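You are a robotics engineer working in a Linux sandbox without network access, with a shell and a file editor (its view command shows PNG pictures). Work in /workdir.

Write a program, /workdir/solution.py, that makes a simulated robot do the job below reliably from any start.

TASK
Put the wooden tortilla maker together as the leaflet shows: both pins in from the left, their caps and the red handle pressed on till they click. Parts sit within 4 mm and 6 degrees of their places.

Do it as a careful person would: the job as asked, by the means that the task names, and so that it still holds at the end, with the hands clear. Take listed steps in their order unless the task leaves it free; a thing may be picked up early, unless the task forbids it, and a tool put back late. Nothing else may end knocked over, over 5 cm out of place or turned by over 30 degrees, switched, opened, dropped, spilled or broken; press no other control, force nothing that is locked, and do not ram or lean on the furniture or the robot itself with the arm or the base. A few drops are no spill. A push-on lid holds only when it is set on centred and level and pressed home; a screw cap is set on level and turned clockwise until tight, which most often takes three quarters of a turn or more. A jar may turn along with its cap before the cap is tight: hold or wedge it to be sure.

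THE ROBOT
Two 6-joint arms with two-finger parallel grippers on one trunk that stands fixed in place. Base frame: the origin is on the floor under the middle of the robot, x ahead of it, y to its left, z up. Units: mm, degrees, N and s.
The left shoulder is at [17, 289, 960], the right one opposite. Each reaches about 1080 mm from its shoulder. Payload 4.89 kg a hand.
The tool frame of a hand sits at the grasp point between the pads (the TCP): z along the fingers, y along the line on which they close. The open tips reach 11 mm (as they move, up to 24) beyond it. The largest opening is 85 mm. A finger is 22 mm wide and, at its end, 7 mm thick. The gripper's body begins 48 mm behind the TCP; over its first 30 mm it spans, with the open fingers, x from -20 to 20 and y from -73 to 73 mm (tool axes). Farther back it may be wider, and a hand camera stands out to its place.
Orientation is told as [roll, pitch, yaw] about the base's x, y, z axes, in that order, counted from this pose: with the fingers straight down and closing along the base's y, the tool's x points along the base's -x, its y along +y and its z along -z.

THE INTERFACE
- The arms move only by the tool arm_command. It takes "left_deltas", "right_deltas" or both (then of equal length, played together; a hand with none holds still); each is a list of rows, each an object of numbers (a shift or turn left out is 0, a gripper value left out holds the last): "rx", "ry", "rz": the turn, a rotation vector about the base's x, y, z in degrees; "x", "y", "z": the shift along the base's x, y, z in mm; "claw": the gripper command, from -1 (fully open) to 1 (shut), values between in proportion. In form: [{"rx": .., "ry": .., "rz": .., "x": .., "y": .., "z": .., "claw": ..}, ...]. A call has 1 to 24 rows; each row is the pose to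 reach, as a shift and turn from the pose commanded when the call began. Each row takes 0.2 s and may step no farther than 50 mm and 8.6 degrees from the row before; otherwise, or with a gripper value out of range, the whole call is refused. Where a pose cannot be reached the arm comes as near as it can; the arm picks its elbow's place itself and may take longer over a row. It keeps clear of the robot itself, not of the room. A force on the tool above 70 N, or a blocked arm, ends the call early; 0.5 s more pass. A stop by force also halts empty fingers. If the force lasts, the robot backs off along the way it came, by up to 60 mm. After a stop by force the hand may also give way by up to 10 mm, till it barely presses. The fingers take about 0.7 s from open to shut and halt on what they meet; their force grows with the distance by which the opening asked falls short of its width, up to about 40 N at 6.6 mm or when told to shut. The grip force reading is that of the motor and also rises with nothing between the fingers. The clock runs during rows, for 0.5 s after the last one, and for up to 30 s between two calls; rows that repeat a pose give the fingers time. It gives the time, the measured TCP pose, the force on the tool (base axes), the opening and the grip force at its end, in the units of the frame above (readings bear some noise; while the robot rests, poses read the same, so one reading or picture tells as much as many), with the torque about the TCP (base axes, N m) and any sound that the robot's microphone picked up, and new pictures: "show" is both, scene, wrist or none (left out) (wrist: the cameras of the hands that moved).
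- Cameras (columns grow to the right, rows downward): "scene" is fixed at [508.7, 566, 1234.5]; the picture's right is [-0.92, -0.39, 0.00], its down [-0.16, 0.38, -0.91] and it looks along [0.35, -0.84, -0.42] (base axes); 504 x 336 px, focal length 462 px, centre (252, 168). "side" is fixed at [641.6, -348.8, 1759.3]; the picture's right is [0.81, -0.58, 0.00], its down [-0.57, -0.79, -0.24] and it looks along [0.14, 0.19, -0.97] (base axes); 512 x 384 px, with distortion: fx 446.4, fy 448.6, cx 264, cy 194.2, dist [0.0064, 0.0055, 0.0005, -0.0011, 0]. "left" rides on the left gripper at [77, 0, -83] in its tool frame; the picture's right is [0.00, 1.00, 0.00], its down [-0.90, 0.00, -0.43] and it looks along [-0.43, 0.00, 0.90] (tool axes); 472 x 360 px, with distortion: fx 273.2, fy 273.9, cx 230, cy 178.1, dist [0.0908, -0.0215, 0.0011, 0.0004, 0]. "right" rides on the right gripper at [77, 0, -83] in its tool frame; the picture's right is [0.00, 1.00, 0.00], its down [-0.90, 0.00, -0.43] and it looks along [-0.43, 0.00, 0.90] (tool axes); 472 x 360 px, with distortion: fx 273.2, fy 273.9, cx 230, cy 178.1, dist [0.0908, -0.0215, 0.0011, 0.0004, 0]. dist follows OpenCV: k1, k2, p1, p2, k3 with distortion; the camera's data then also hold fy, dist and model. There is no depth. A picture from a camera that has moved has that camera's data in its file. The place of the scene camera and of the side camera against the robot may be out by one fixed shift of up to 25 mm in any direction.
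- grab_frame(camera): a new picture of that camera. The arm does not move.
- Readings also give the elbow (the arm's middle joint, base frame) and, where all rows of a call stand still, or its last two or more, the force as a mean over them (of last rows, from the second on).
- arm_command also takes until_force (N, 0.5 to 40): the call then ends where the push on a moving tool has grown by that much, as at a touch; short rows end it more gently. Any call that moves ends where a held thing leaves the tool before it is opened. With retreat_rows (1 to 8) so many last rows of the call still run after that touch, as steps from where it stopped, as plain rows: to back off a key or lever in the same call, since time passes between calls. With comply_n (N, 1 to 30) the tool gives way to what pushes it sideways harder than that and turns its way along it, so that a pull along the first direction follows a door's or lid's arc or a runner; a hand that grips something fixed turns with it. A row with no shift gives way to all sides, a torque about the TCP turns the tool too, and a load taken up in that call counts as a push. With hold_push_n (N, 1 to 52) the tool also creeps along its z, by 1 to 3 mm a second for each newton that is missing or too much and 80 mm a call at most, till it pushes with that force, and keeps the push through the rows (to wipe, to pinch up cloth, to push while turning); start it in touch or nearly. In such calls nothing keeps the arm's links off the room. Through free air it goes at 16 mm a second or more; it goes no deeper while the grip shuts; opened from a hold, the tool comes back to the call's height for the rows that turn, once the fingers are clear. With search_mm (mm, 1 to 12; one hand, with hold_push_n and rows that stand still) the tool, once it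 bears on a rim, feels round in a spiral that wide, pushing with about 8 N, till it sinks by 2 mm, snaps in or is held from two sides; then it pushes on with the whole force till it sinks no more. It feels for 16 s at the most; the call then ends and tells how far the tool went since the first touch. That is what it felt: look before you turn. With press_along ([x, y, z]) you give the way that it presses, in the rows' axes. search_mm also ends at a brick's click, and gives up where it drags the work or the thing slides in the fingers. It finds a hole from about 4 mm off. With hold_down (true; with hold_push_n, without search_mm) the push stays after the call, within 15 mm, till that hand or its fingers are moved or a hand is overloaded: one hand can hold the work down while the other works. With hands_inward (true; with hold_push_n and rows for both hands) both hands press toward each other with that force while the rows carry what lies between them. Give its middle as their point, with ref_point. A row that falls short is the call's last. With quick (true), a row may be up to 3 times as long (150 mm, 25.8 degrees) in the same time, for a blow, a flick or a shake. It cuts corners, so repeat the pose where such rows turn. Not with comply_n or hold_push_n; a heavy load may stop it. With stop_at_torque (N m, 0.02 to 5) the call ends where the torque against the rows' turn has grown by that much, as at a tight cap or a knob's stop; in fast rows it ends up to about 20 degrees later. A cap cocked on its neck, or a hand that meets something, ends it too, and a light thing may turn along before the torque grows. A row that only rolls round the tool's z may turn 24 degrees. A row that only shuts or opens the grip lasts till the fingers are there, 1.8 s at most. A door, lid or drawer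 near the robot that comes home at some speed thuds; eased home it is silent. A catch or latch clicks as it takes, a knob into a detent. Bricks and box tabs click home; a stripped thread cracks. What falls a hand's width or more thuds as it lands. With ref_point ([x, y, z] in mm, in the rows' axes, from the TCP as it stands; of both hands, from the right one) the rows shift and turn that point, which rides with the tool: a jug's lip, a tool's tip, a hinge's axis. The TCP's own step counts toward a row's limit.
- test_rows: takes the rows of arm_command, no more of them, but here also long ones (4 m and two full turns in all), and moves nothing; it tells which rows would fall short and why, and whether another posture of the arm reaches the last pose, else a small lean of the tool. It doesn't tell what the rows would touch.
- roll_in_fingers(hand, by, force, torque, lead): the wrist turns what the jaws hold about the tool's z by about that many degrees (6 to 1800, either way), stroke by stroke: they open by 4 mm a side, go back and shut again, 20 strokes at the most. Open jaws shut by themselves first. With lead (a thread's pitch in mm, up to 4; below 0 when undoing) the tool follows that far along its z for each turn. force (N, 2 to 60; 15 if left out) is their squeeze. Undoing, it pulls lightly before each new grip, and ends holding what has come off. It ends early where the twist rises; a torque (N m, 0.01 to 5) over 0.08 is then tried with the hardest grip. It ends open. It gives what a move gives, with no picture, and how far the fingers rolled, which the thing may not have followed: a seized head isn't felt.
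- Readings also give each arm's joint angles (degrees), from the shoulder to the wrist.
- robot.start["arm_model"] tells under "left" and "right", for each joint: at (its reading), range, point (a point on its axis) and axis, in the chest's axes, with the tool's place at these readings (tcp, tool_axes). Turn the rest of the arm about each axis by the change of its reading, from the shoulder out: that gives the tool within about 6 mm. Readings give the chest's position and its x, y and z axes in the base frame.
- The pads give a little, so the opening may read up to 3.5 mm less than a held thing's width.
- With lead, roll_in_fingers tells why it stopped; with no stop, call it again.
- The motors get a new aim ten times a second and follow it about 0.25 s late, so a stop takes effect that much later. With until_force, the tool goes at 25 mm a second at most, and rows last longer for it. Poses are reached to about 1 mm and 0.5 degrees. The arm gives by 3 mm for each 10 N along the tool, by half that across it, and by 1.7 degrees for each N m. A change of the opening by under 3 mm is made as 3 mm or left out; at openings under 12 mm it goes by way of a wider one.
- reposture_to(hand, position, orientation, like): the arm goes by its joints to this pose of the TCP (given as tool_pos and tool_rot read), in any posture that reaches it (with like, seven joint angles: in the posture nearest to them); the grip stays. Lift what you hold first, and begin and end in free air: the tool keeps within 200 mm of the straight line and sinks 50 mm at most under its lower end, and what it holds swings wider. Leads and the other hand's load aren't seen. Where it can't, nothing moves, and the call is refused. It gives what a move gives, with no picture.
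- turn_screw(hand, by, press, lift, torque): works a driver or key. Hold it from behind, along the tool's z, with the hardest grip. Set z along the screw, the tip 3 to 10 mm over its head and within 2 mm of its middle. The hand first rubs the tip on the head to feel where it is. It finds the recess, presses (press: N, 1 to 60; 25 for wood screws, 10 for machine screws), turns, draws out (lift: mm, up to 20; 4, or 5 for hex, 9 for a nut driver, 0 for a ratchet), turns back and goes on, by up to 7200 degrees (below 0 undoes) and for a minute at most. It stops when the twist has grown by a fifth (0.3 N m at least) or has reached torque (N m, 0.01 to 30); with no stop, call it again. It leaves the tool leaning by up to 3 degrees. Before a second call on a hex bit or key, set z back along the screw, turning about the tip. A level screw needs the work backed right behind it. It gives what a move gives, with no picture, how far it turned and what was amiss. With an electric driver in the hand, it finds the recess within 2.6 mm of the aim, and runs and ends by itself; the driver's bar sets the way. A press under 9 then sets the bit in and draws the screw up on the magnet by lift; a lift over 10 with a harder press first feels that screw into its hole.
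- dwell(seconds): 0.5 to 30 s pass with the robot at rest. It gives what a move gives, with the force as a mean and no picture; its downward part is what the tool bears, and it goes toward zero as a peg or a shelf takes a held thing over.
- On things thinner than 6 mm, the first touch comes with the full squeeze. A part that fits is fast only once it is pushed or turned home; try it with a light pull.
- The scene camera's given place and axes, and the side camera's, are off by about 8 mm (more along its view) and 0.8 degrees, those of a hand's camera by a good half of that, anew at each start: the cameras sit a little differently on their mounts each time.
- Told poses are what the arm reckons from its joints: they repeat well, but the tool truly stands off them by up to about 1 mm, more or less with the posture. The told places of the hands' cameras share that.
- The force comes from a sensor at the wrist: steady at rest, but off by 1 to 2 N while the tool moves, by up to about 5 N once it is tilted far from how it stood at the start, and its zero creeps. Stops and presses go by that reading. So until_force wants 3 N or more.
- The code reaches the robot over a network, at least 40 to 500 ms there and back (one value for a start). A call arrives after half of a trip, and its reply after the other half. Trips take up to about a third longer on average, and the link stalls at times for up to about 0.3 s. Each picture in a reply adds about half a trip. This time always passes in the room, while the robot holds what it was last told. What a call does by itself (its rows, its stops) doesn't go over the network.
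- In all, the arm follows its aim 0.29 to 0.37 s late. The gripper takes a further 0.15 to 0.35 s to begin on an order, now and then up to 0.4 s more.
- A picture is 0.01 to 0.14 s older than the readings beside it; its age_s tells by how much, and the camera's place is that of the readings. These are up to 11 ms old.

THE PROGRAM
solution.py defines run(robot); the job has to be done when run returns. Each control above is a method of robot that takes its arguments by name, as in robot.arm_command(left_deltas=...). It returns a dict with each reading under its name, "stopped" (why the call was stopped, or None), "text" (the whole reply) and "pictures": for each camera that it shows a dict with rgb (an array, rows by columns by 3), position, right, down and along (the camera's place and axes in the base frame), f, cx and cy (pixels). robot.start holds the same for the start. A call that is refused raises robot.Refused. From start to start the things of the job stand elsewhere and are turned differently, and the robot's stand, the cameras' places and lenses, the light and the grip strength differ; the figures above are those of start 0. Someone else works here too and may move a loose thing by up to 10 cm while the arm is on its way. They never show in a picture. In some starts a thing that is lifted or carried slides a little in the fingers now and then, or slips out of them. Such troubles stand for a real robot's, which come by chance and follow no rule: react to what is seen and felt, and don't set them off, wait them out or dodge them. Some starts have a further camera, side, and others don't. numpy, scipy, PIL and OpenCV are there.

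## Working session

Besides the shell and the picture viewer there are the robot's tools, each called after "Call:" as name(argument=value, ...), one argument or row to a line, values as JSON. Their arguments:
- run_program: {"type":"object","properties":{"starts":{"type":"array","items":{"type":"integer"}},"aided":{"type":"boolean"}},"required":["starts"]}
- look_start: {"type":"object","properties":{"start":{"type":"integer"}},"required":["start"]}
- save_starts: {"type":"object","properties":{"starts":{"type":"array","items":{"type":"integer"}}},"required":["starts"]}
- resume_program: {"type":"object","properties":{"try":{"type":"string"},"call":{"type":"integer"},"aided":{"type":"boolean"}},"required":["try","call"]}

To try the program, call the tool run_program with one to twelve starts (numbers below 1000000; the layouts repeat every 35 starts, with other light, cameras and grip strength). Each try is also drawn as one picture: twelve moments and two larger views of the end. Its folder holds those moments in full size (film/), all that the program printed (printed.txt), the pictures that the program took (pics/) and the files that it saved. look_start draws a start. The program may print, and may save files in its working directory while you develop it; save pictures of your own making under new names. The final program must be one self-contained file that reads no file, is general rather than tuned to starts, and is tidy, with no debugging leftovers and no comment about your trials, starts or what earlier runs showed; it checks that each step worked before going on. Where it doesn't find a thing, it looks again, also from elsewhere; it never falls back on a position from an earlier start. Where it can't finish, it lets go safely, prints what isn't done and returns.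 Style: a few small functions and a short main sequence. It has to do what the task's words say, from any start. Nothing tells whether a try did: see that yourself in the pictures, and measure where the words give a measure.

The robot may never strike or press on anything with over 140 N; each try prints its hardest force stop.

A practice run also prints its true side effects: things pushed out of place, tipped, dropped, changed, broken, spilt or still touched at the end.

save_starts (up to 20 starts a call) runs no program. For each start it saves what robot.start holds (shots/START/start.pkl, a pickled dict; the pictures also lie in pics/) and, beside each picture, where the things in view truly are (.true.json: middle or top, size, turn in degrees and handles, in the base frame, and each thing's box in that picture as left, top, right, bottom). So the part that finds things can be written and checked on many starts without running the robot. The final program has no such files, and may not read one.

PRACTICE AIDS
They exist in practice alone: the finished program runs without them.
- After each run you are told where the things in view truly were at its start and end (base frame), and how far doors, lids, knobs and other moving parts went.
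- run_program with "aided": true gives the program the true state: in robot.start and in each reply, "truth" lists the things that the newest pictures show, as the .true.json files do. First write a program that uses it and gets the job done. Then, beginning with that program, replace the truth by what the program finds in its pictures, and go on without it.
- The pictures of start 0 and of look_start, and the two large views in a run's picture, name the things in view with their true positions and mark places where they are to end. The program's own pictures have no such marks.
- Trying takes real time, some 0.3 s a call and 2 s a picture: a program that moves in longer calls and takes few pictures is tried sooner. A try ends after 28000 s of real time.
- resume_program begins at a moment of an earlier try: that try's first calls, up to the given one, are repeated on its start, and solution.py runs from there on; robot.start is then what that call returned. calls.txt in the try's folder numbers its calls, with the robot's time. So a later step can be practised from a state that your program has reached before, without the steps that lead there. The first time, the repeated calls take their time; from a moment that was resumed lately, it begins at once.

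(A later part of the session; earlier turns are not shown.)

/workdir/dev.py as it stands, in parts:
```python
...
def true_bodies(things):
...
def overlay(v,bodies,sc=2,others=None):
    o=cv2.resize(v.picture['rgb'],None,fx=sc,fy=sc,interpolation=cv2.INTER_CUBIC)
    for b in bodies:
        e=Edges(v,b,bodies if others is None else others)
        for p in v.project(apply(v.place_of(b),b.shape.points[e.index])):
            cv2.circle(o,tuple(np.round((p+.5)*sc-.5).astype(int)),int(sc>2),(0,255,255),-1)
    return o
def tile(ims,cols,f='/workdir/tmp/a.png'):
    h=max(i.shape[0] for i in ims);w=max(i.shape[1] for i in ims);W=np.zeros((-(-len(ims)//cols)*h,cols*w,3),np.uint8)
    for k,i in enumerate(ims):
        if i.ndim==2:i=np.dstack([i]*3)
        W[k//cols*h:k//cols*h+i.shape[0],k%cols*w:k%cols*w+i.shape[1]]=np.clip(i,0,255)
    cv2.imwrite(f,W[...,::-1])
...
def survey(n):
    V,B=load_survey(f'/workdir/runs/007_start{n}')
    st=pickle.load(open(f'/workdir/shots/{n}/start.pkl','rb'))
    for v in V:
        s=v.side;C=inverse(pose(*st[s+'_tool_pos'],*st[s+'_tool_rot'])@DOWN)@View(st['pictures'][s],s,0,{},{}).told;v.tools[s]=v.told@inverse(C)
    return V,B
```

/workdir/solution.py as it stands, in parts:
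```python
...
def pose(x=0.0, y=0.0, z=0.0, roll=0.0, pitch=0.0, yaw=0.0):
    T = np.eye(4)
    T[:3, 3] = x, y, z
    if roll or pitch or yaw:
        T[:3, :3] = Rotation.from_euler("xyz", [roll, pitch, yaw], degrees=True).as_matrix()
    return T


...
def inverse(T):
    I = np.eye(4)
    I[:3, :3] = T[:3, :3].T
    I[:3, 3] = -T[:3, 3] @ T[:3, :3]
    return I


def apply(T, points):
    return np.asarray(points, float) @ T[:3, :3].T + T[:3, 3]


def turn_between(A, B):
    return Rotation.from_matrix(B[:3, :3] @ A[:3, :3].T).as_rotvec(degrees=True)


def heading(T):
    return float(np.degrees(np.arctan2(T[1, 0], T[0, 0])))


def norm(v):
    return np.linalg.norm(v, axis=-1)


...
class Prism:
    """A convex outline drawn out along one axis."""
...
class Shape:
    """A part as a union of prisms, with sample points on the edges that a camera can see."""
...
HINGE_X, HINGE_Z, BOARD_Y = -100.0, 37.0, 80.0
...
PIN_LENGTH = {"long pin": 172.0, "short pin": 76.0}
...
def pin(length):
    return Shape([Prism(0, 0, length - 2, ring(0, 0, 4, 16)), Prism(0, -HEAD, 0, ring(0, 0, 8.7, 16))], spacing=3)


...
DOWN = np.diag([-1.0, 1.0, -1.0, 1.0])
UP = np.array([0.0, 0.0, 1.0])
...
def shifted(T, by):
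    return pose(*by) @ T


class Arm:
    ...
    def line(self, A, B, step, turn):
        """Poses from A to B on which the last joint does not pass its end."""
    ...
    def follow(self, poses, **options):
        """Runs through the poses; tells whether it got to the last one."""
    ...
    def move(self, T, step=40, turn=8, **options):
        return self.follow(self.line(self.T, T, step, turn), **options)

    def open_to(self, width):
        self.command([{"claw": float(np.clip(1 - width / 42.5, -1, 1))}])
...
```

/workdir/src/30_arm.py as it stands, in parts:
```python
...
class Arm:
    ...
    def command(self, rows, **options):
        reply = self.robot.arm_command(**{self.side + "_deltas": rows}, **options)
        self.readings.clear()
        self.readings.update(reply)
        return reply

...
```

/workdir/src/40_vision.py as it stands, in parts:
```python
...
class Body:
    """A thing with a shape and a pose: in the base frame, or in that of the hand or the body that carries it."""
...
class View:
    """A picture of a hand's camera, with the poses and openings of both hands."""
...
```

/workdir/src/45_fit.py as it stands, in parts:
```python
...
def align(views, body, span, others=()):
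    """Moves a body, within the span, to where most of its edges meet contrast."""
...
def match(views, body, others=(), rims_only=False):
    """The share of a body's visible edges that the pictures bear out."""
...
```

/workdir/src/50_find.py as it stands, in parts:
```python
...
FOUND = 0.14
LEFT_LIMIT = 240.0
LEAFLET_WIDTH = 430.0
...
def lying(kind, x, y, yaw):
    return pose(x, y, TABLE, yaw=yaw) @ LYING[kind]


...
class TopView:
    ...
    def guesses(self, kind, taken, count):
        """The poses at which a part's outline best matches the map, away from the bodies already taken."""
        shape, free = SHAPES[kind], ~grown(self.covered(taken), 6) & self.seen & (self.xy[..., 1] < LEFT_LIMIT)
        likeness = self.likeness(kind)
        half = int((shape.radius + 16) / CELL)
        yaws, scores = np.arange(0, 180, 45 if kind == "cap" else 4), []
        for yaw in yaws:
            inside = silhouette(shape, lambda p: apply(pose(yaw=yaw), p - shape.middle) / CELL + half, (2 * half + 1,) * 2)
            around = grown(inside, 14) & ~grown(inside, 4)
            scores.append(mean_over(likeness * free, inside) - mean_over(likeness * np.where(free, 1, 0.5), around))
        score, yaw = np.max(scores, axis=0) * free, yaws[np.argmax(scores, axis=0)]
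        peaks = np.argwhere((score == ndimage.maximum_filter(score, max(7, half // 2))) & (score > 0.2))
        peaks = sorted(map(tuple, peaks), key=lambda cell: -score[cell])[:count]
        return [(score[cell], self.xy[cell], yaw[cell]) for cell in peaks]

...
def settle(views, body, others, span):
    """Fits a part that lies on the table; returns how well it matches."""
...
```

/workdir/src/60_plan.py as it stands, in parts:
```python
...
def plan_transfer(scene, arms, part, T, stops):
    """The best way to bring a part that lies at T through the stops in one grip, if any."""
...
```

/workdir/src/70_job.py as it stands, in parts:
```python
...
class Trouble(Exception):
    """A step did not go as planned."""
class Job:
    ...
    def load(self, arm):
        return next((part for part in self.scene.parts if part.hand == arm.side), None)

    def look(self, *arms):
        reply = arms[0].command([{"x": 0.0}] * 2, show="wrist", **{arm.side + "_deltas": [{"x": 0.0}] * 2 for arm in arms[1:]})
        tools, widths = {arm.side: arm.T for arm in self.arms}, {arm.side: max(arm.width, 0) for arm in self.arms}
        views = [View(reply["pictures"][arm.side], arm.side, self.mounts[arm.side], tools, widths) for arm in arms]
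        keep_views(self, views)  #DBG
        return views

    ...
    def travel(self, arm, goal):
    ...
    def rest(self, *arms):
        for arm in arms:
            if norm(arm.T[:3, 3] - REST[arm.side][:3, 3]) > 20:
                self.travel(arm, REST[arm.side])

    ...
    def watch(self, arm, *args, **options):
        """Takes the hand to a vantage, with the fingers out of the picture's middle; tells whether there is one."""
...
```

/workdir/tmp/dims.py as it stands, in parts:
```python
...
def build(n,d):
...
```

```bash
cd /workdir && sed -i 's/(self.xy\[..., 1\] < LEFT_LIMIT)/(self.xy < SEARCH_LIMIT).all(2)/; s/^LEFT_LIMIT = 240.0/SEARCH_LIMIT = (1150, 240)/' src/50_find.py && cat > src/80_steps.py <<'E'


# ---------------------------------------------------------------- handling

HELD = np.array([1.5, 0.2, 0.8, 0.4, 1.2, 0.4])


def take(job, part, plan):
    """Checks from just above that the part is still in its place, and grips it."""
    arm, scene, before = plan.arm, job.scene, part.T
    job.travel(arm, part.T @ plan.taken @ plan.grip.T @ pose(z=-HOVER))
    if arm.width < 60:
        arm.open_to(85)
    views = job.look(arm)
    quality = settle(views, part, scene.bodies, 5)
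    log("hover", part.kind, round(quality, 2), delta(before, part.T))  #DBG
    snap(job, views, "hover")  #DBG
    if quality < 0.3 or apart(part, before, part.T) > 7:
        raise Trouble(f"the {part.kind} is no longer where it was")
    T = part.T @ plan.taken @ plan.grip.T
    arm.open_to(plan.opening)
    if not (arm.move(T @ pose(z=-28), step=20) and arm.move(T, step=4, until_force=6)):
        raise Trouble(f"the fingers met something at the {part.kind}")
    arm.open_to(0)
    log("gripped", arm.width, arm.force, job.readings[arm.side + "_grip_force"], delta(T, arm.T))  #DBG
    if not -5 < arm.width - plan.grip.width < 2.5:
        raise Trouble(f"the fingers missed the {part.kind}")
    part.hand, part.T = arm.side, shifted(inverse(plan.grip.T), (inverse(arm.T) @ T)[:3, 3] * [1, 0, 1])


def apart(part, A, B):
    return norm(apply(A, part.shape.corners) - apply(B, part.shape.corners)).max()


def let_go(job, arm, part, on=None):
    T = arm.T @ part.T
    arm.open_to(min(85, arm.width + 14))
    part.hand, part.on, part.T = None, on, inverse(on.T) @ T if on else lying(part.kind, *T[:2, 3], heading(T))
    arm.move(arm.T @ pose(z=-45), step=12)


def aim(job, arm, part, goal, eyes):
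    """Brings a held part to a pose on the bottom board, by looking at both."""
    scene = job.scene
    for _ in range(4):
        views = job.look(*eyes)
        was = part.T, scene.base.T  #DBG
        align(views, scene.base, FLAT * [4, 4, 0, 0, 0, 2], scene.bodies)
        align(views, part, HELD * 2, scene.bodies)
        fit(views, {part: HELD, scene.base: FLAT}, scene.bodies)
        miss = apart(part, arm.T @ part.T, scene.base.T @ goal)
        log("aim", part.kind, round(miss, 2), "held", delta(pose(z=16), part.T @ inverse(was[0]) @ pose(z=16)), "base", delta(was[1], scene.base.T), "match", [round(match([v], b, scene.bodies), 2) for b in (part, scene.base) for v in views], [v.error[:3].round(2) for v in views])  #DBG
        snap(job, views, "aim")  #DBG
        if miss < 1:
            return
        arm.move(scene.base.T @ goal @ inverse(part.T), step=4, turn=2)


def lead(job, arm, part, stops, force):
    """Leads a held part slowly through poses on the bottom board; returns how far it ends from the last."""
    tools = [arm.T] + [job.scene.base.T @ T @ inverse(part.T) for T in stops]
    arm.follow([T for A, B in zip(tools, tools[1:]) for T in arm.line(A, B, 2.5, 1) + [B]], until_force=force)
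    log("lead", delta(job.scene.base.T @ stops[-1], arm.T @ part.T), arm.force, job.readings["stopped"], sounds(job))  #DBG
    return norm(arm.T[:3, 3] - tools[-1][:3, 3])


def fetch(job, part, stops, arms):
    """Takes a part to the first of its stops on the bottom board; returns the arm and the stops as the part will pass them."""
    scene = job.scene
    plan = plan_transfer(scene, arms, part, part.T, [scene.base.T @ T for T in stops])
    if not plan:
        raise Trouble(f"there is no way to take the {part.kind}")
    log("plan", part.kind, plan.arm.side, delta(pose(), plan.grip.T @ DOWN), plan.opening, delta(pose(), plan.taken), delta(pose(), plan.put))  #DBG
    job.rest(job.other(plan.arm))
    take(job, part, plan)
    stops = [T @ plan.put for T in stops]
    job.travel(plan.arm, scene.base.T @ stops[0] @ inverse(part.T))
    return plan.arm, stops


def witnesses(job, arm, point, yaw=0):
    base, other = job.scene.base, job.other(arm)
    return [arm, other] if job.watch(other, apply(base.T, point), heading(base.T) + yaw, 70, 30, 110, avoid=[shifted(arm.T, -25 * UP)]) else [arm]


def lay_on(job, part, seat, way, sight):
    """Lowers a part onto its seat."""
    arm, stops = fetch(job, part, [shifted(seat, by) for by in way] + [seat], job.arms)
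    eyes = witnesses(job, arm, sight)
    aim(job, arm, part, stops[0], eyes)
    lead(job, arm, part, stops[:-1] + [shifted(stops[-1], -1.0 * UP)], 5)
    let_go(job, arm, part, job.scene.base)
    part.T = seat
    check(job, part, eyes)


def check(job, part, eyes):
    scene, seat = job.scene, part.T
    views = job.look(*eyes)
    fit(views, {scene.base: FLAT, part: np.ones(6)}, scene.bodies)
    log("check", part.kind, delta(seat, part.T), round(match(views, part, scene.bodies), 2))  #DBG
    snap(job, views, "check")  #DBG


def start_pin(job, pin, seat, arms):
    length = PIN_LENGTH[pin.kind]
    arm, stops = fetch(job, pin, [seat @ pose(-length - 6), seat @ pose(45 - length)], arms)
    eyes = witnesses(job, arm, seat[:3, 3])
    aim(job, arm, pin, stops[0], eyes)
    depth = length - inverse(pin.T)[0, 3] - 18
    for d in (8, 30, depth):
        lead(job, arm, pin, [stops[0]] * (d == 8) + [stops[0] @ pose(6 + d)], 4)
    let_go(job, arm, pin, job.scene.base)
    check(job, pin, eyes)
E
cat > src/95_debug.py <<'E'


import pickle, time, os  #DBG
np.set_printoptions(precision=2, suppress=True, linewidth=200)  #DBG
STATE = {"n": 0, "job": None}  #DBG
def log(*a): print(f"[{STATE['job'].readings['time_s']:.0f}]", *a)  #DBG
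def vlog(*a): pass  #DBG
def truth_error(p): return "" if p.T is None else (p.T[:2, 3].round(), round(heading(p.T)))  #DBG
def delta(A, B): M = inverse(A) @ B; return "(" + " ".join(f"{v:.1f}" for v in M[:3, 3]) + " | " + " ".join(f"{v:.1f}" for v in turn_between(np.eye(4), M)) + ")"  #DBG
def sounds(job): return [l for l in job.readings["text"].split("\n") if not l.startswith(("left_", "right_", "time_s", "chest", "left joints", "right joints", "truth"))]  #DBG
def keep_views(job, views): pass  #DBG
def part_state(job): return [(p.kind, p.T, p.hand, p.on is not None) for p in job.scene.parts]  #DBG
def snap(job, views, label):  #DBG
    STATE["n"] += 1  #DBG
    pickle.dump(([(v.picture, v.side, v.mount, v.tools, {a.side: max(a.width, 0) for a in job.arms}, v.error) for v in views], part_state(job), job.readings.get("truth")), open(f"s{STATE['n']:03d}_{label}.pkl", "wb"))  #DBG
def checkpoint(job, label):  #DBG
    log("CHECKPOINT", label, job.readings["time_s"])  #DBG
    pickle.dump((part_state(job), job.mounts, [(b.kind, b.T, [vars(p) for p in b.shape.prisms]) for b in job.scene.fixtures], job.robot.start.get("arm_model")), open(f"cp_{label}.pkl", "wb"))  #DBG
def restore(robot, path):  #DBG
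    parts, mounts, fixtures, model = pickle.load(open(path, "rb"))  #DBG
    robot.start["arm_model"] = model  #DBG
    job = STATE["job"] = Job(robot); job.mounts = mounts  #DBG
    for p, (k, T, h, on) in zip(job.scene.parts, parts): p.T, p.hand, p.on = T, h, job.scene.base if on else None  #DBG
    for k, T, ps in fixtures:  #DBG
        prisms = [Prism.__new__(Prism) for _ in ps]  #DBG
        for p, v in zip(prisms, ps): vars(p).update(v)  #DBG
        job.scene.fixtures.append(Body(k, T, shape=Shape(prisms, spacing=15)))  #DBG
    return job  #DBG
E
cat > src/90_main.py <<'E'


def run(robot):
    job = STATE["job"] = Job(robot)
    job.survey()
    checkpoint(job, "survey")
    base, top, lever, handle, block, cap1, cap2, long_pin, short_pin = job.scene.parts
    lay_on(job, top, pose(HINGE_X, 0, 25), [(-12, 0, 31), (0, 0, 21)], (HINGE_X, 0, 45))
    checkpoint(job, "top")
    start_pin(job, long_pin, pose(HINGE_X, BOARD_Y, HINGE_Z, yaw=-90), job.arms)
    checkpoint(job, "pin")
E
cat > build.sh <<'E'
#!/bin/bash
# ./build.sh [main file] : debug build;  ./build.sh final : stripped build
cd /workdir
if [ "$1" = final ]; then cat src/[1-8]*.py src/90_main.py | grep -v '#DBG$' > solution.py
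else cat src/[1-8]*.py ${1:-src/90_main.py} src/95_debug.py > solution.py; fi
python3 -c "import ast;ast.parse(open('/workdir/solution.py').read())" && wc -l solution.py
E
chmod +x build.sh; ./build.sh
cat >> dev.py <<'E'
np.set_printoptions(precision=2, suppress=True, linewidth=200)
def delta(A, B): M = inverse(A) @ B; return "(" + " ".join(f"{v:.1f}" for v in M[:3, 3]) + " | " + " ".join(f"{v:.1f}" for v in turn_between(np.eye(4), M)) + ")"
def load_snap(f):
    vs,ps,tr=pickle.load(open(f,'rb'));V=[]
    for p,s,m,t,w,e in vs:
        v=View(p,s,m,t,w);v.error=e;V.append(v)
    P=[Body(k,T,h) for k,T,h,on in ps]
    for b,p in zip(P,ps): b.on=P[0] if p[3] else None
    return V,[p for p in P if p.T is not None],tr
E
cat > sn.py <<'E'
# sn.py scale cols files... : overlays of snapshots -> tmp/a.png   (scale<0: no overlay)
exec(open('/workdir/dev.py').read())
sc=float(sys.argv[1]);ims=[]
for f in sys.argv[3:]:
    V,P,_=load_snap(f)
    ims+=[overlay(v,P if sc>0 else [],abs(sc)) for v in V]
tile(ims,int(sys.argv[2]))
E
cat > tmp/pl.py <<'E'
exec(open('dev.py').read())
class R:pass
for n in range(35):
    r=R();r.start=pickle.load(open(f'shots/{n}/start.pkl','rb'));job=Job(r);S=job.scene
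    B=true_bodies(json.load(open(f'/workdir/shots/{n}/pics/000_scene.true.json'))['things'])
    for p in S.parts:
        b=next(b for b in B if b.kind==p.kind);B.remove(b);p.T=lying(p.kind,*b.T[:2,3],heading(b.T))
    seat=pose(HINGE_X,0,25);t0=time.time()
    pl=plan_transfer(S,job.arms,S.parts[1],S.parts[1].T,[S.base.T@shifted(seat,b) for b in [(-12,0,31),(0,0,0)]])
    print(n,pl and (pl.arm.side,delta(pose(),pl.grip.T@DOWN),pl.opening),round(time.time()-t0,1))
E
python3 tmp/pl.py
```

```text
1166 solution.py
0 ('right', '(72.7 0.0 40.6 | 0.0 -30.0 0.0)', 85) 0.1
1 None 0.0
2 None 0.1
3 None 0.1
4 ('right', '(125.0 -10.8 46.8 | 23.5 -23.5 87.8)', 38) 0.1
5 ('right', '(125.0 -3.2 46.0 | 7.9 -7.9 89.8)', 38) 0.0
6 ('right', '(72.7 0.0 40.6 | 0.0 -30.0 0.0)', 85) 0.1
7 ('right', '(125.0 -15.1 45.9 | 31.3 -31.3 86.0)', 38) 0.1
8 ('right', '(125.0 -3.2 46.0 | 7.9 -7.9 89.8)', 38) 0.0
9 ('right', '(78.1 0.0 39.0 | 0.0 -10.0 0.0)', 85) 0.0
10 ('right', '(72.7 0.0 40.6 | 0.0 -30.0 0.0)', 85) 0.1
11 ('right', '(80.0 0.0 37.3 | 0.0 0.0 0.0)', 85) 0.0
12 ('right', '(72.7 0.0 40.6 | 0.0 -30.0 0.0)', 85) 0.1
13 ('right', '(125.0 -3.2 46.0 | 7.9 -7.9 89.8)', 38) 0.0
14 ('right', '(72.7 0.0 40.6 | 0.0 -30.0 0.0)', 85) 0.1
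15 None 0.1
16 ('right', '(72.7 0.0 40.6 | 0.0 -30.0 0.0)', 85) 0.1
17 ('right', '(75.6 0.0 40.1 | 0.0 -20.0 0.0)', 85) 0.0
18 None 0.1
19 ('right', '(125.0 0.0 44.5 | 0.0 0.0 90.0)', 38) 0.0
20 ('right', '(125.0 0.0 44.5 | 0.0 0.0 90.0)', 38) 0.0
21 ('right', '(78.1 0.0 39.0 | 0.0 -10.0 0.0)', 85) 0.0
22 ('right', '(75.6 0.0 40.1 | 0.0 -20.0 0.0)', 85) 0.1
23 ('right', '(125.0 3.2 46.0 | -7.9 7.9 89.8)', 38) 0.0
24 ('right', '(125.0 -6.8 46.8 | 15.7 -15.7 89.0)', 38) 0.0
25 ('right', '(75.6 0.0 40.1 | 0.0 -20.0 0.0)', 85) 0.1
26 ('right', '(125.0 -3.2 46.0 | 7.9 -7.9 89.8)', 38) 0.0
27 ('right', '(125.0 3.2 46.0 | -7.9 7.9 89.8)', 38) 0.0
28 ('right', '(75.6 0.0 40.1 | 0.0 -20.0 0.0)', 85) 0.0
29 ('right', '(75.6 0.0 40.1 | 0.0 -20.0 0.0)', 85) 0.1
30 ('right', '(72.7 0.0 40.6 | 0.0 -30.0 0.0)', 85) 0.0
31 ('right', '(125.0 -3.2 46.0 | 7.9 -7.9 89.8)', 38) 0.0
32 ('right', '(125.0 6.8 46.8 | -15.7 15.7 89.0)', 38) 0.0
33 None 0.0
34 None 0.2
```

Call:
run_program(
  starts=[0,5],
)

```text
start 0: the program crashed; ended at 109 s after 42 calls; force stops 0; side effects: none; picture: runs/008_start0/film.png
truly, at the start (base frame, mm): bottom board middle [907.0, -231.0, 788.0], turned -82.0 degrees; top board middle [945.0, 0.0, 757.0], turned -111.0 degrees; pressure block middle [751.0, 58.0, 751.0], turned -45.0 degrees; wooden lever middle [922.0, -361.0, 752.0], turned -90.0 degrees; long pin middle [727.0, -134.0, 747.0], turned 73.0 degrees; short pin middle [914.0, -451.0, 747.0], turned 87.0 degrees; pin cap middle [689.0, -284.0, 749.0], turned 159.0 degrees; pin cap middle [993.0, -467.0, 749.0], turned -175.0 degrees; lever handle middle [729.0, -420.0, 754.0], turned -163.0 degrees; red tape gun middle [866.0, 214.0, 769.0], turned 10.0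 degrees
truly, at the end (base frame, mm): bottom board middle [908.0, -231.0, 788.0], turned -82.0 degrees; top board middle [891.0, -234.0, 782.0], turned -82.0 degrees; pressure block middle [751.0, 58.0, 751.0], turned -45.0 degrees; wooden lever middle [922.0, -361.0, 752.0], turned -90.0 degrees; long pin middle [727.0, -134.0, 747.0], turned 73.0 degrees; short pin middle [914.0, -451.0, 747.0], turned 87.0 degrees; pin cap middle [689.0, -284.0, 749.0], turned 159.0 degrees; pin cap middle [993.0, -467.0, 749.0], turned -175.0 degrees; lever handle middle [729.0, -420.0, 754.0], turned -163.0 degrees; brown carton right bottom flap middle [746.0, 405.0, 744.0], turned to -0.0 degrees (shut 90.0, open 0.0); brown carton back bottom flap middle [742.0, 443.0, 751.0], turned to 0.0 degrees (shut 90.0, open 0.0); red tape gun middle [866.0, 214.0, 769.0], turned 10.0 degrees; brown carton right wall middle [832.0, 405.0, 744.0], turned to 2.0 degrees (shut 90.0, open 0.0); brown carton back wall middle [832.0, 443.0, 751.0], turned to 178.0 degrees (shut 90.0, open 0.0)
truly, parts that move: brown carton right bottom flap turns from 90 (shut) to 0 (open) degrees: -0 at the start, -0 to -0 on the way, -0 at the end; brown carton back bottom flap turns from 90 (shut) to 0 (open) degrees: 0 at the start, 0 to 0 on the way, 0 at the end; brown carton right wall turns from 90 (shut) to 0 (open) degrees: 2 at the start, 2 to 2 on the way, 2 at the end; brown carton back wall turns from 90 (shut) to 0 (open) degrees: 178 at the start, 178 to 178 on the way, 178 at the end; brown carton right top flap turns from 90 (shut) to 0 (open) degrees: -0 at the start, -0 to -0 on the way, -0 at the end
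 survey 38.6
[39] plan top board right (72.7 0.0 40.6 | 0.0 -30.0 0.0) 85 (0.0 0.0 0.0 | 0.0 0.0 0.0) (0.0 0.0 0.0 | 0.0 0.0 0.0)
[62] hover top board 0.78 (-0.1 -0.5 0.0 | 0.0 0.0 0.0)
[69] gripped 68.1 [-1.65  0.39 -1.22] 39.6 (-0.0 -0.2 -0.0 | 0.1 -0.0 -0.1)
[73] vantage left -52.5 40 35 50
[80] aim top board 2.83 held (0.1 -0.1 0.1 | -0.2 0.7 0.4) base (0.6 -1.0 0.0 | 0.0 0.0 -0.1) match [np.float64(0.56), np.float64(0.78), np.float64(0.49), np.float64(0.72)] [array([-0.03, -0.13, -0.1 ]), array([ 0.02, -0.29,  0.01])]
[82] aim top board 1.23 held (-0.4 0.4 0.1 | -0.0 0.0 -0.0) base (-0.2 0.5 0.0 | 0.0 0.0 0.1) match [np.float64(0.55), np.float64(0.77), np.float64(0.52), np.float64(0.72)] [array([-0.12,  0.07,  0.03]), array([ 0.2 , -0.37, -0.08])]
[85] aim top board 1.2 held (0.0 -0.2 0.1 | -0.0 -0.0 -0.1) base (-0.2 -0.0 0.0 | 0.0 0.0 -0.0) match [np.float64(0.55), np.float64(0.75), np.float64(0.51), np.float64(0.73)] [array([-0.03,  0.13,  0.03]), array([ 0.13, -0.46, -0.07])]
[88] aim top board 1.23 held (-0.1 0.1 -0.0 | -0.0 0.1 0.1) base (0.4 -0.3 0.0 | 0.0 0.0 -0.1) match [np.float64(0.56), np.float64(0.76), np.float64(0.51), np.float64(0.74)] [array([-0.05, -0.09, -0.09]), array([ 0.19, -0.36,  0.03])]
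[94] lead (1.0 -0.1 0.6 | 0.2 -0.4 -0.1) [-0.3  0.4 -4.6] None []
[99] check top board (0.7 -0.7 -0.0 | 0.3 0.0 -0.1) 0.76
[99] CHECKPOINT top 98.6
[99] plan long pin right (90.0 0.0 19.5 | 0.0 0.0 0.0) 30 (0.0 0.0 0.0 | 0.0 0.0 0.0) (0.0 0.0 0.0 | 0.0 0.0 0.0)
[108] hover long pin 0.73 (164.9 1.0 4.6 | -5.0 -0.0 179.9)
Traceback (most recent call last):
  File "solution.py", line 1137, in run
    start_pin(job, long_pin, pose(HINGE_X, BOARD_Y, HINGE_Z, yaw=-90), job.arms)
    ~~~~~~~~~^^^^^^^^^^^^^^^^^^^^^^^^^^^^^^^^^^^^^^^^^^^^^^^^^^^^^^^^^^^^^^^^^^^
  File "solution.py", line 1120, in start_pin
    arm, stops = fetch(job, pin, [seat @ pose(-length - 6), seat @ pose(45 - length)], arms)
                 ~~~~~^^^^^^^^^^^^^^^^^^^^^^^^^^^^^^^^^^^^^^^^^^^^^^^^^^^^^^^^^^^^^^^^^^^^^^
  File "solution.py", line 1088, in fetch
    take(job, part, plan)
    ~~~~^^^^^^^^^^^^^^^^^
  File "solution.py", line 1032, in take
    raise Trouble(f"the {part.kind} is no longer where it was")
<run_path>.Trouble: the long pin is no longer where it was

start 5: the program crashed; ended at 122 s after 45 calls; force stops 0; side effects: tortilla hinge pin is still touched; picture: runs/008_start5/film.png
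truly, at the start (base frame, mm): bottom board middle [819.0, -270.0, 788.0], turned -87.0 degrees; top board middle [902.0, -54.0, 757.0], turned -171.0 degrees; pressure block middle [708.0, -49.0, 751.0], turned 176.0 degrees; wooden lever middle [845.0, -387.0, 752.0], turned -90.0 degrees; long pin middle [662.0, -219.0, 747.0], turned 95.0 degrees; short pin middle [993.0, -496.0, 747.0], turned 70.0 degrees; pin cap middle [705.0, -399.0, 749.0], turned 179.0 degrees; pin cap middle [799.0, -466.0, 749.0], turned -176.0 degrees; lever handle middle [838.0, -582.0, 754.0], turned 155.0 degrees
truly, at the end (base frame, mm): bottom board middle [819.0, -270.0, 788.0], turned -87.0 degrees; top board middle [801.0, -270.0, 782.0], turned -86.0 degrees; pressure block middle [708.0, -49.0, 751.0], turned 176.0 degrees; wooden lever middle [845.0, -387.0, 752.0], turned -90.0 degrees; long pin middle [709.0, -93.0, 777.0], turned 7.0 degrees; short pin middle [993.0, -496.0, 747.0], turned 70.0 degrees; pin cap middle [705.0, -399.0, 749.0], turned 179.0 degrees; pin cap middle [799.0, -466.0, 749.0], turned -176.0 degrees; lever handle middle [838.0, -582.0, 754.0], turned 155.0 degrees; red tape gun middle [816.0, 164.0, 769.0], turned 10.0 degrees; brown carton right bottom flap middle [696.0, 355.0, 744.0], turned to -0.0 degrees (shut 90.0, open 0.0); brown carton right wall middle [782.0, 355.0, 744.0], turned to 2.0 degrees (shut 90.0, open 0.0)
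truly, parts that move: brown carton back bottom flap turns from 90 (shut) to 0 (open) degrees: 0 at the start, 0 to 0 on the way, 0 at the end; brown carton right bottom flap turns from 90 (shut) to 0 (open) degrees: -0 at the start, -0 to -0 on the way, -0 at the end; brown carton back wall turns from 90 (shut) to 0 (open) degrees: 178 at the start, 178 to 178 on the way, 178 at the end; brown carton right wall turns from 90 (shut) to 0 (open) degrees: 2 at the start, 2 to 2 on the way, 2 at the end; brown carton left bottom flap turns from 90 (shut) to 0 (open) degrees: 0 at the start, 0 to 0 on the way, 0 at the end; brown carton right top flap turns from 90 (shut) to 0 (open) degrees: -0 at the start, -0 to -0 on the way, -0 at the end; brown carton front bottom flap turns from 90 (shut) to 0 (open) degrees: 0 at the start, 0 to 0 on the way, 0 at the end
[ 798., -465.]), 106)
[39] found cap 0.58 (array([ 704., -398.]), 103)
[39] found long pin 0.45 (array([ 656., -140.]), -85)
[39] found short pin 0.42 (array([1005., -465.]), -112)
[39] CHECKPOINT survey 39.0
[39] plan top board right (125.0 -3.2 46.0 | 7.9 -7.9 89.8) 38 (0.0 0.0 0.0 | 0.0 0.0 0.0) (0.0 0.0 0.0 | 0.0 0.0 0.0)
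[60] hover top board 0.73 (-0.5 -0.7 0.0 | 0.0 0.0 0.1)
[68] gripped 18.1 [-0.09  0.15  0.48] 32.4 (-0.1 0.3 -0.7 | 0.1 0.2 0.3)
[73] vantage left 0.0 30 0 0
[80] aim top board 2.12 held (0.4 0.1 0.5 | -0.1 -0.2 0.1) base (-0.7 -0.1 0.0 | 0.0 0.0 0.1) match [np.float64(0.63), np.float64(0.74), np.float64(0.61), np.float64(0.65)] [array([-0.47,  0.13, -0.22]), array([ 0.23, -1.04, -0.29])]
[82] aim top board 0.67 held (0.2 -0.2 -0.1 | 0.1 0.0 0.1) base (-0.0 0.2 0.0 | 0.0 0.0 0.1) match [np.float64(0.63), np.float64(0.73), np.float64(0.65), np.float64(0.63)] [array([-0.48,  0.23, -0.3 ]), array([ 0.18, -1.05, -0.34])]
[87] lead (0.1 0.2 0.9 | 0.1 0.2 -0.1) [-0.4  0.4 -0.8] None []
[92] check top board (0.2 -0.7 0.1 | 0.0 0.2 0.4) 0.72
[92] CHECKPOINT top 91.7
[92] plan long pin right (66.3 0.0 21.0 | 0.0 -10.0 0.0) 16 (0.0 0.0 0.0 | 0.0 0.0 0.0) (0.0 0.0 0.0 | 0.0 0.0 0.0)
[108] hover long pin 0.5 (3.0 -3.0 0.1 | 0.0 0.0 0.0)
[115] gripped 8.1 [-0.21  0.01  0.12] 32.0 (0.5 -0.0 0.3 | -0.2 0.1 -0.4)
[118] vantage left -17.5 40 120 0
Traceback (most recent call last):
  File "solution.py", line 1137, in run
    start_pin(job, long_pin, pose(HINGE_X, BOARD_Y, HINGE_Z, yaw=-90), job.arms)
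    ~~~~~~~~~^^^^^^^^^^^^^^^^^^^^^^^^^^^^^^^^^^^^^^^^^^^^^^^^^^^^^^^^^^^^^^^^^^^
  File "solution.py", line 1121, in start_pin
    eyes = witnesses(job, arm, seat[:3, 3])
  File "solution.py", line 1096, in witnesses
    return [arm, other] if job.watch(other, apply(base.T, point), heading(base.T) + yaw, 70, 30, 110, avoid=[shifted(arm.T, -25 * UP)]) else [arm]
                           ~~~~~~~~~^^^^^^^^^^^^^^^^^^^^^^^^^^^^^^^^^^^^^^^^^^^^^^^^^^^^^^^^^^^^^^^^^^^^^^^^^^^^^^^^^^^^^^^^^^^^^^^^^^^
  File "solution.py", line 1010, in watch
    self.travel(arm, T)
    ~~~~~~~~~~~^^^^^^^^
  File "solution.py", line 961, in travel
    raise Trouble(f"the {arm.side} arm was stopped on its way")
<run_path>.Trouble: the left arm was stopped on its way
```

```bash
cd /workdir; tail -4 runs/008_start5/calls.txt | cut -c1-600; ls runs/008_start5 runs/008_start0; python3 sn.py 1.5 3 runs/008_start0/s005* runs/008_start0/s007* runs/008_start5/s003* runs/008_start5/s005*
```

```text
42 113.6 s arm_command
43 115.1 s arm_command
44 118.1 s arm_command
45 121.9 s arm_command
runs/008_start0:
calls.txt
cp_survey.pkl
cp_top.pkl
film
film.png
pics
printed.txt
s001_hover.pkl
s002_aim.pkl
s003_aim.pkl
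s004_aim.pkl
s005_aim.pkl
s006_check.pkl
s007_hover.pkl
solution.py

runs/008_start5:
calls.txt
cp_survey.pkl
cp_top.pkl
film
film.png
pics
printed.txt
s001_hover.pkl
s002_aim.pkl
s003_aim.pkl
s004_check.pkl
s005_hover.pkl
solution.py
```

View /workdir/tmp/a.png

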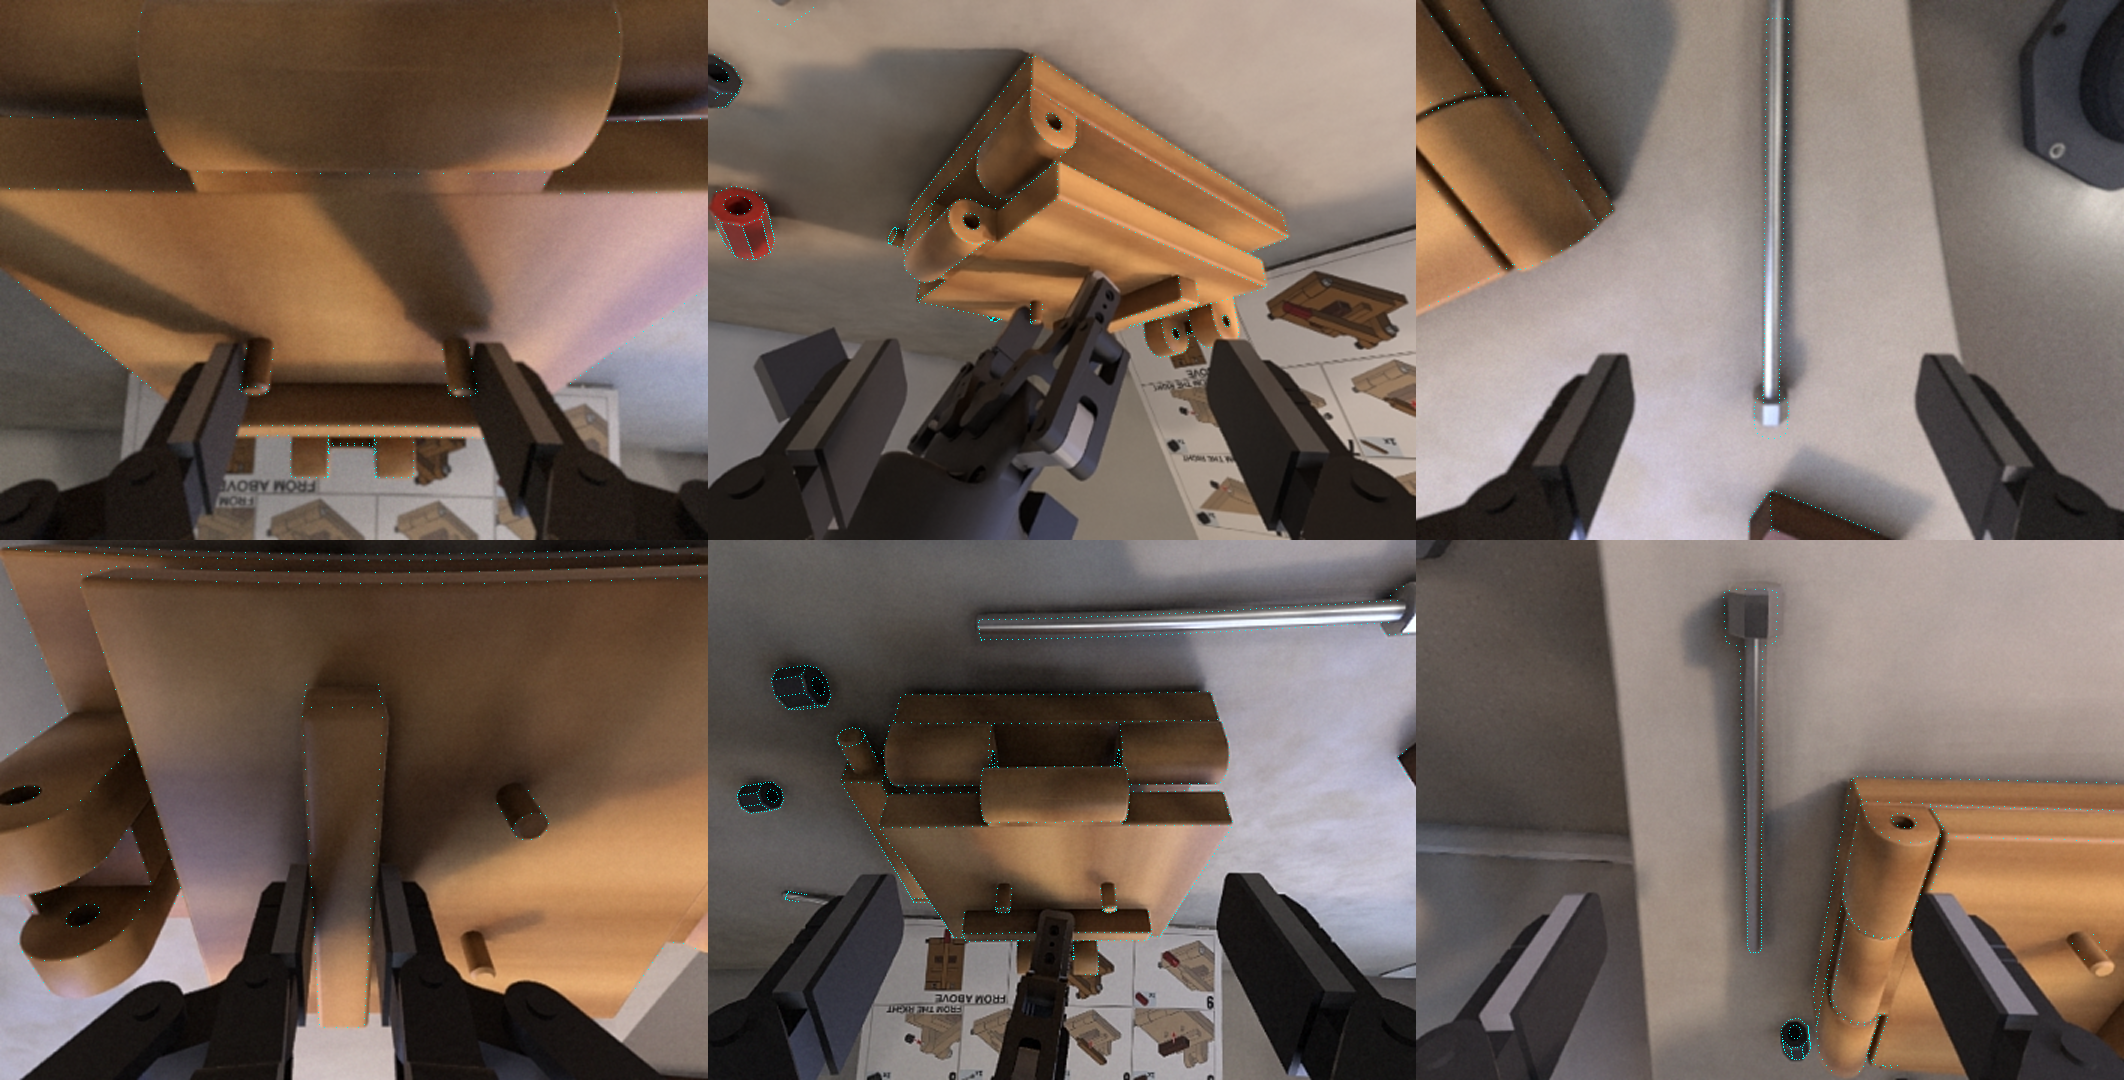

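View /workdir/runs/008_start5/film.png

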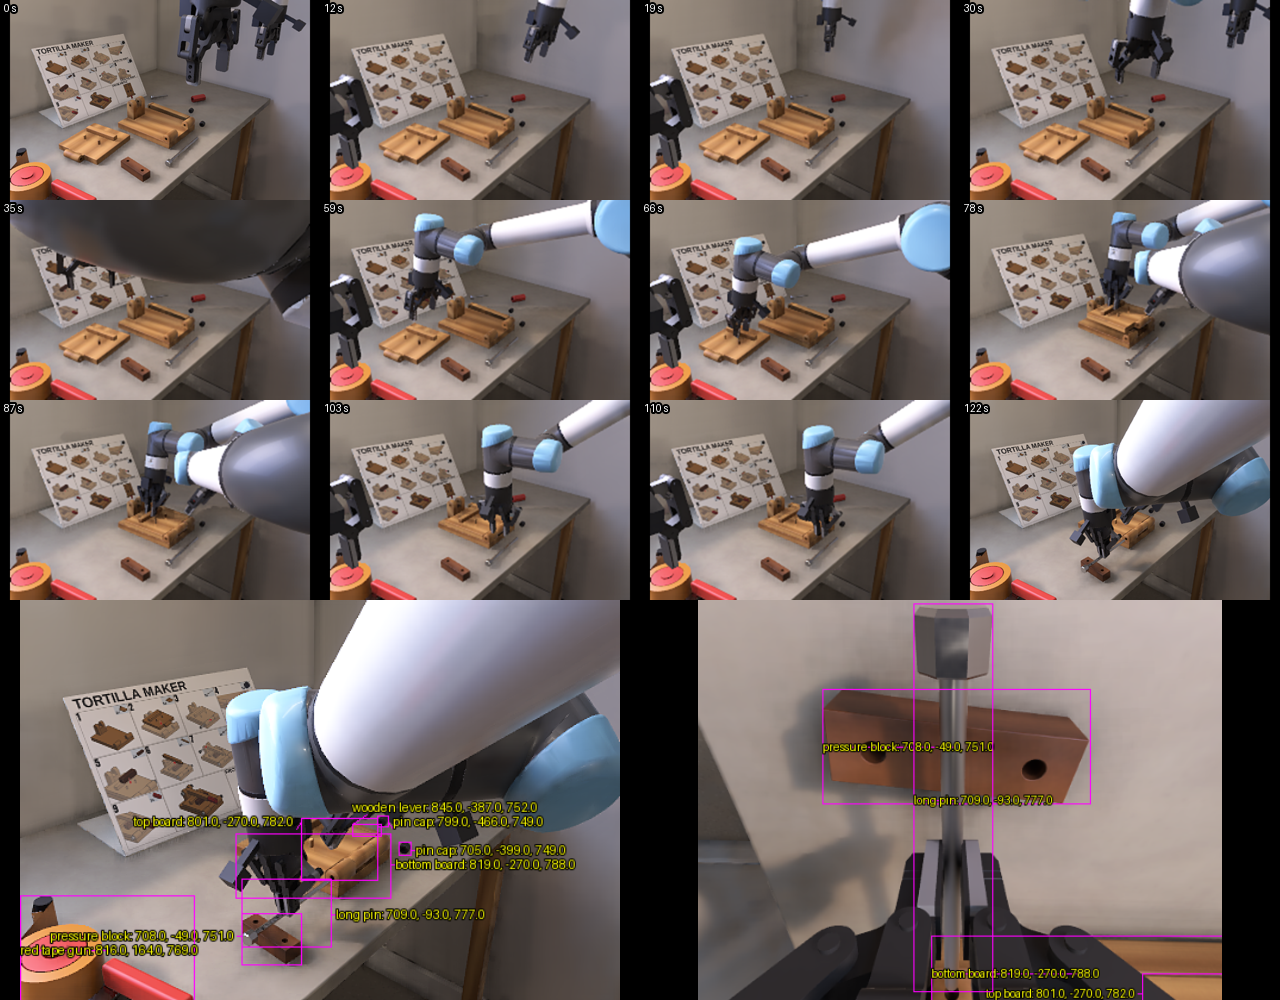

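```bash
cd /workdir && cat > tmp/m1.py <<'E'

def run(robot):
    job = STATE["job"] = Job(robot); a = job.right
    a.move(pose(850, -250, 950, 0, -20, 10) @ DOWN)
    def still(n=2): a.command([{"x": 0.0}] * n)
    P = a.T; still(); print("settle", delta(P@DOWN, a.T@DOWN)); P = a.T; still(4); print("settle", delta(P@DOWN, a.T@DOWN))
    for k, v in [("x", .3), ("x", .3), ("x", .5), ("x", -.5), ("x", -1), ("y", .3), ("y", .5), ("y", -.5), ("y", -1), ("z", .3), ("z", .5), ("z", -.5), ("z", -1), ("ry", .3), ("ry", -.3), ("rz", .3), ("rz", -.3), ("y", 10), ("y", -10),("y", -10)]:
        P = a.T; a.command([{k: v}]); Q = a.T; still()
        print(k, v, Q[:3, 3] - P[:3, 3], a.T[:3, 3] - P[:3, 3], turn_between(P, a.T))
    for uf in (None, 4):
      for s in (1, -1):
        P = a.T; a.command([{"y": s * 2.0 * i} for i in range(1, 11)], **({"until_force": uf} if uf else {})); Q = a.T; still()
        print("y20", uf, Q[:3, 3] - P[:3, 3], a.T[:3, 3] - P[:3, 3], turn_between(P, a.T))
E
./build.sh tmp/m1.py
```

```text
1168 solution.py
```

Call:
run_program(
  starts=[0],
  aided=true,
)

```text
start 0: the program ran to its end; ended at 70 s after 51 calls; force stops 0; side effects: none; picture: runs/009_start0/film.png
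truly, at the start (base frame, mm): bottom board middle [907.0, -231.0, 788.0], turned -82.0 degrees; top board middle [945.0, 0.0, 757.0], turned -111.0 degrees; pressure block middle [751.0, 58.0, 751.0], turned -45.0 degrees; wooden lever middle [922.0, -361.0, 752.0], turned -90.0 degrees; long pin middle [727.0, -134.0, 747.0], turned 73.0 degrees; short pin middle [914.0, -451.0, 747.0], turned 87.0 degrees; pin cap middle [689.0, -284.0, 749.0], turned 159.0 degrees; pin cap middle [993.0, -467.0, 749.0], turned -175.0 degrees; lever handle middle [729.0, -420.0, 754.0], turned -163.0 degrees; red tape gun middle [866.0, 214.0, 769.0], turned 10.0 degrees
truly, at the end (base frame, mm): bottom board middle [907.0, -231.0, 788.0], turned -82.0 degrees; top board middle [945.0, 0.0, 757.0], turned -111.0 degrees; pressure block middle [751.0, 58.0, 751.0], turned -45.0 degrees; wooden lever middle [922.0, -361.0, 752.0], turned -90.0 degrees; long pin middle [727.0, -134.0, 747.0], turned 73.0 degrees; short pin middle [914.0, -451.0, 747.0], turned 87.0 degrees; pin cap middle [689.0, -284.0, 749.0], turned 159.0 degrees; pin cap middle [993.0, -467.0, 749.0], turned -175.0 degrees; lever handle middle [729.0, -420.0, 754.0], turned -163.0 degrees; tortilla maker leaflet middle [1202.0, -172.0, 873.0], turned -87.0 degrees; red tape gun middle [866.0, 214.0, 769.0], turned 10.0 degrees
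settle (-0.0 -0.1 0.0 | 0.1 -0.1 -0.0)
settle (0.0 0.0 0.0 | 0.0 0.0 0.0)
x 0.3 [ 0.6 -0.3  0.1] [ 0.9 -0.4  0. ] [0. 0. 0.]
x 0.3 [ 0.   0.  -0.1] [ 0.   0.  -0.1] [0. 0. 0.]
x 0.5 [0. 0. 0.] [0. 0. 0.] [0. 0. 0.]
x -0.5 [0. 0. 0.] [0. 0. 0.] [0. 0. 0.]
x -1 [-0.8 -0.6  0.2] [-0.8 -0.5  0. ] [0. 0. 0.]
y 0.3 [-0.3  1.   0.1] [-0.2  0.9  0. ] [0. 0. 0.]
y 0.5 [0. 0. 0.] [-0.1  0.   0. ] [0. 0. 0.]
y -0.5 [0. 0. 0.] [0.1 0.  0. ] [0. 0. 0.]
y -1 [ 0.3 -0.8  0. ] [ 0.2 -0.7  0.1] [0. 0. 0.]
z 0.3 [0. 0. 0.] [0. 0. 0.] [0. 0. 0.]
z 0.5 [ 0.2 -0.2  0.9] [ 0.1 -0.2  0.9] [0. 0. 0.]
z -0.5 [-0.1  0.1 -1. ] [-0.2  0.1 -0.9] [0. 0. 0.]
z -1 [ 0.   0.1 -1.3] [ 0.   0.1 -1.2] [0. 0. 0.]
ry 0.3 [0. 0. 0.] [0. 0. 0.] [0. 0. 0.]
ry -0.3 [0. 0. 0.] [0. 0. 0.] [0. 0. 0.]
rz 0.3 [0. 0. 0.] [0. 0. 0.] [0. 0. 0.]
rz -0.3 [0. 0. 0.] [0. 0. 0.] [0. 0. 0.]
y 10 [0.1 9.8 0.2] [0.2 9.9 0.3] [0. 0. 0.]
y -10 [ -0.2 -10.2   0.2] [ -0.2 -10.1   0.2] [0. 0. 0.]
y -10 [ -0.6 -10.6   0.5] [ -0.6 -10.5   0.3] [0. 0. 0.]
y20 None [ 0.5 20.5 -0.7] [ 0.4 20.6 -0.5] [0. 0. 0.]
y20 None [  0.5 -20.3   0.3] [  0.5 -20.3   0.2] [0. 0. 0.]
y20 4 [ 0.1 20.2  0. ] [ 0.2 20.2  0.1] [0. 0. 0.]
y20 4 [ -0.3 -20.    0.5] [ -0.3 -19.9   0.4] [0. 0. 0.]
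```

```bash
cd /workdir && head -12 runs/009_start0/printed.txt
```

```text
settle (-0.0 -0.1 0.0 | 0.1 -0.1 -0.0)
settle (0.0 0.0 0.0 | 0.0 0.0 0.0)
x 0.3 [ 0.6 -0.3  0.1] [ 0.9 -0.4  0. ] [0. 0. 0.]
x 0.3 [ 0.   0.  -0.1] [ 0.   0.  -0.1] [0. 0. 0.]
x 0.5 [0. 0. 0.] [0. 0. 0.] [0. 0. 0.]
x -0.5 [0. 0. 0.] [0. 0. 0.] [0. 0. 0.]
x -1 [-0.8 -0.6  0.2] [-0.8 -0.5  0. ] [0. 0. 0.]
y 0.3 [-0.3  1.   0.1] [-0.2  0.9  0. ] [0. 0. 0.]
y 0.5 [0. 0. 0.] [-0.1  0.   0. ] [0. 0. 0.]
y -0.5 [0. 0. 0.] [0.1 0.  0. ] [0. 0. 0.]
y -1 [ 0.3 -0.8  0. ] [ 0.2 -0.7  0.1] [0. 0. 0.]
z 0.3 [0. 0. 0.] [0. 0. 0.] [0. 0. 0.]
```

```bash
cd /workdir && cat > tmp/m1.py <<'E'

def run(robot):
    job = STATE["job"] = Job(robot); a = job.right
    a.move(pose(850, -250, 950, 0, -20, 10) @ DOWN)
    def still(n=2): a.command([{"x": 0.0}] * n)
    still(); P = a.T; print(P[:3,3], job.readings["right_tool_rot"])
    f = lambda: " ".join(f"{v:.1f}" for v in np.r_[a.T[:3, 3] - P[:3, 3], turn_between(P, a.T)])
    for k, v, n in [("x", .2, 16), ("z", .2, 16), ("rz", .1, 14), ("ry", .1, 14)]:
        c = 0; last = a.T; o = []
        for s in [1] * n + [-1] * n:
            c += s * v; a.command([{k: s * v}] * 2)
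            if norm(a.T[:3, 3] - last[:3, 3]) > .19 or norm(turn_between(last, a.T)) > .05: o.append(f"{c:.1f}:[{f()}]")
            last = a.T
        print(k, *o)
    for k in "xxyyzz":
        a.command([{k: 5}] * 2); s = f(); a.command([{k: -5}] * 2); print(k, s, "/", f())
    for k in ("rz","rz","ry"):
        a.command([{k: 2}] * 2); s = f(); a.command([{k: -2}] * 2); print(k, s, "/", f())
E
./build.sh tmp/m1.py
```

```text
1173 solution.py
```

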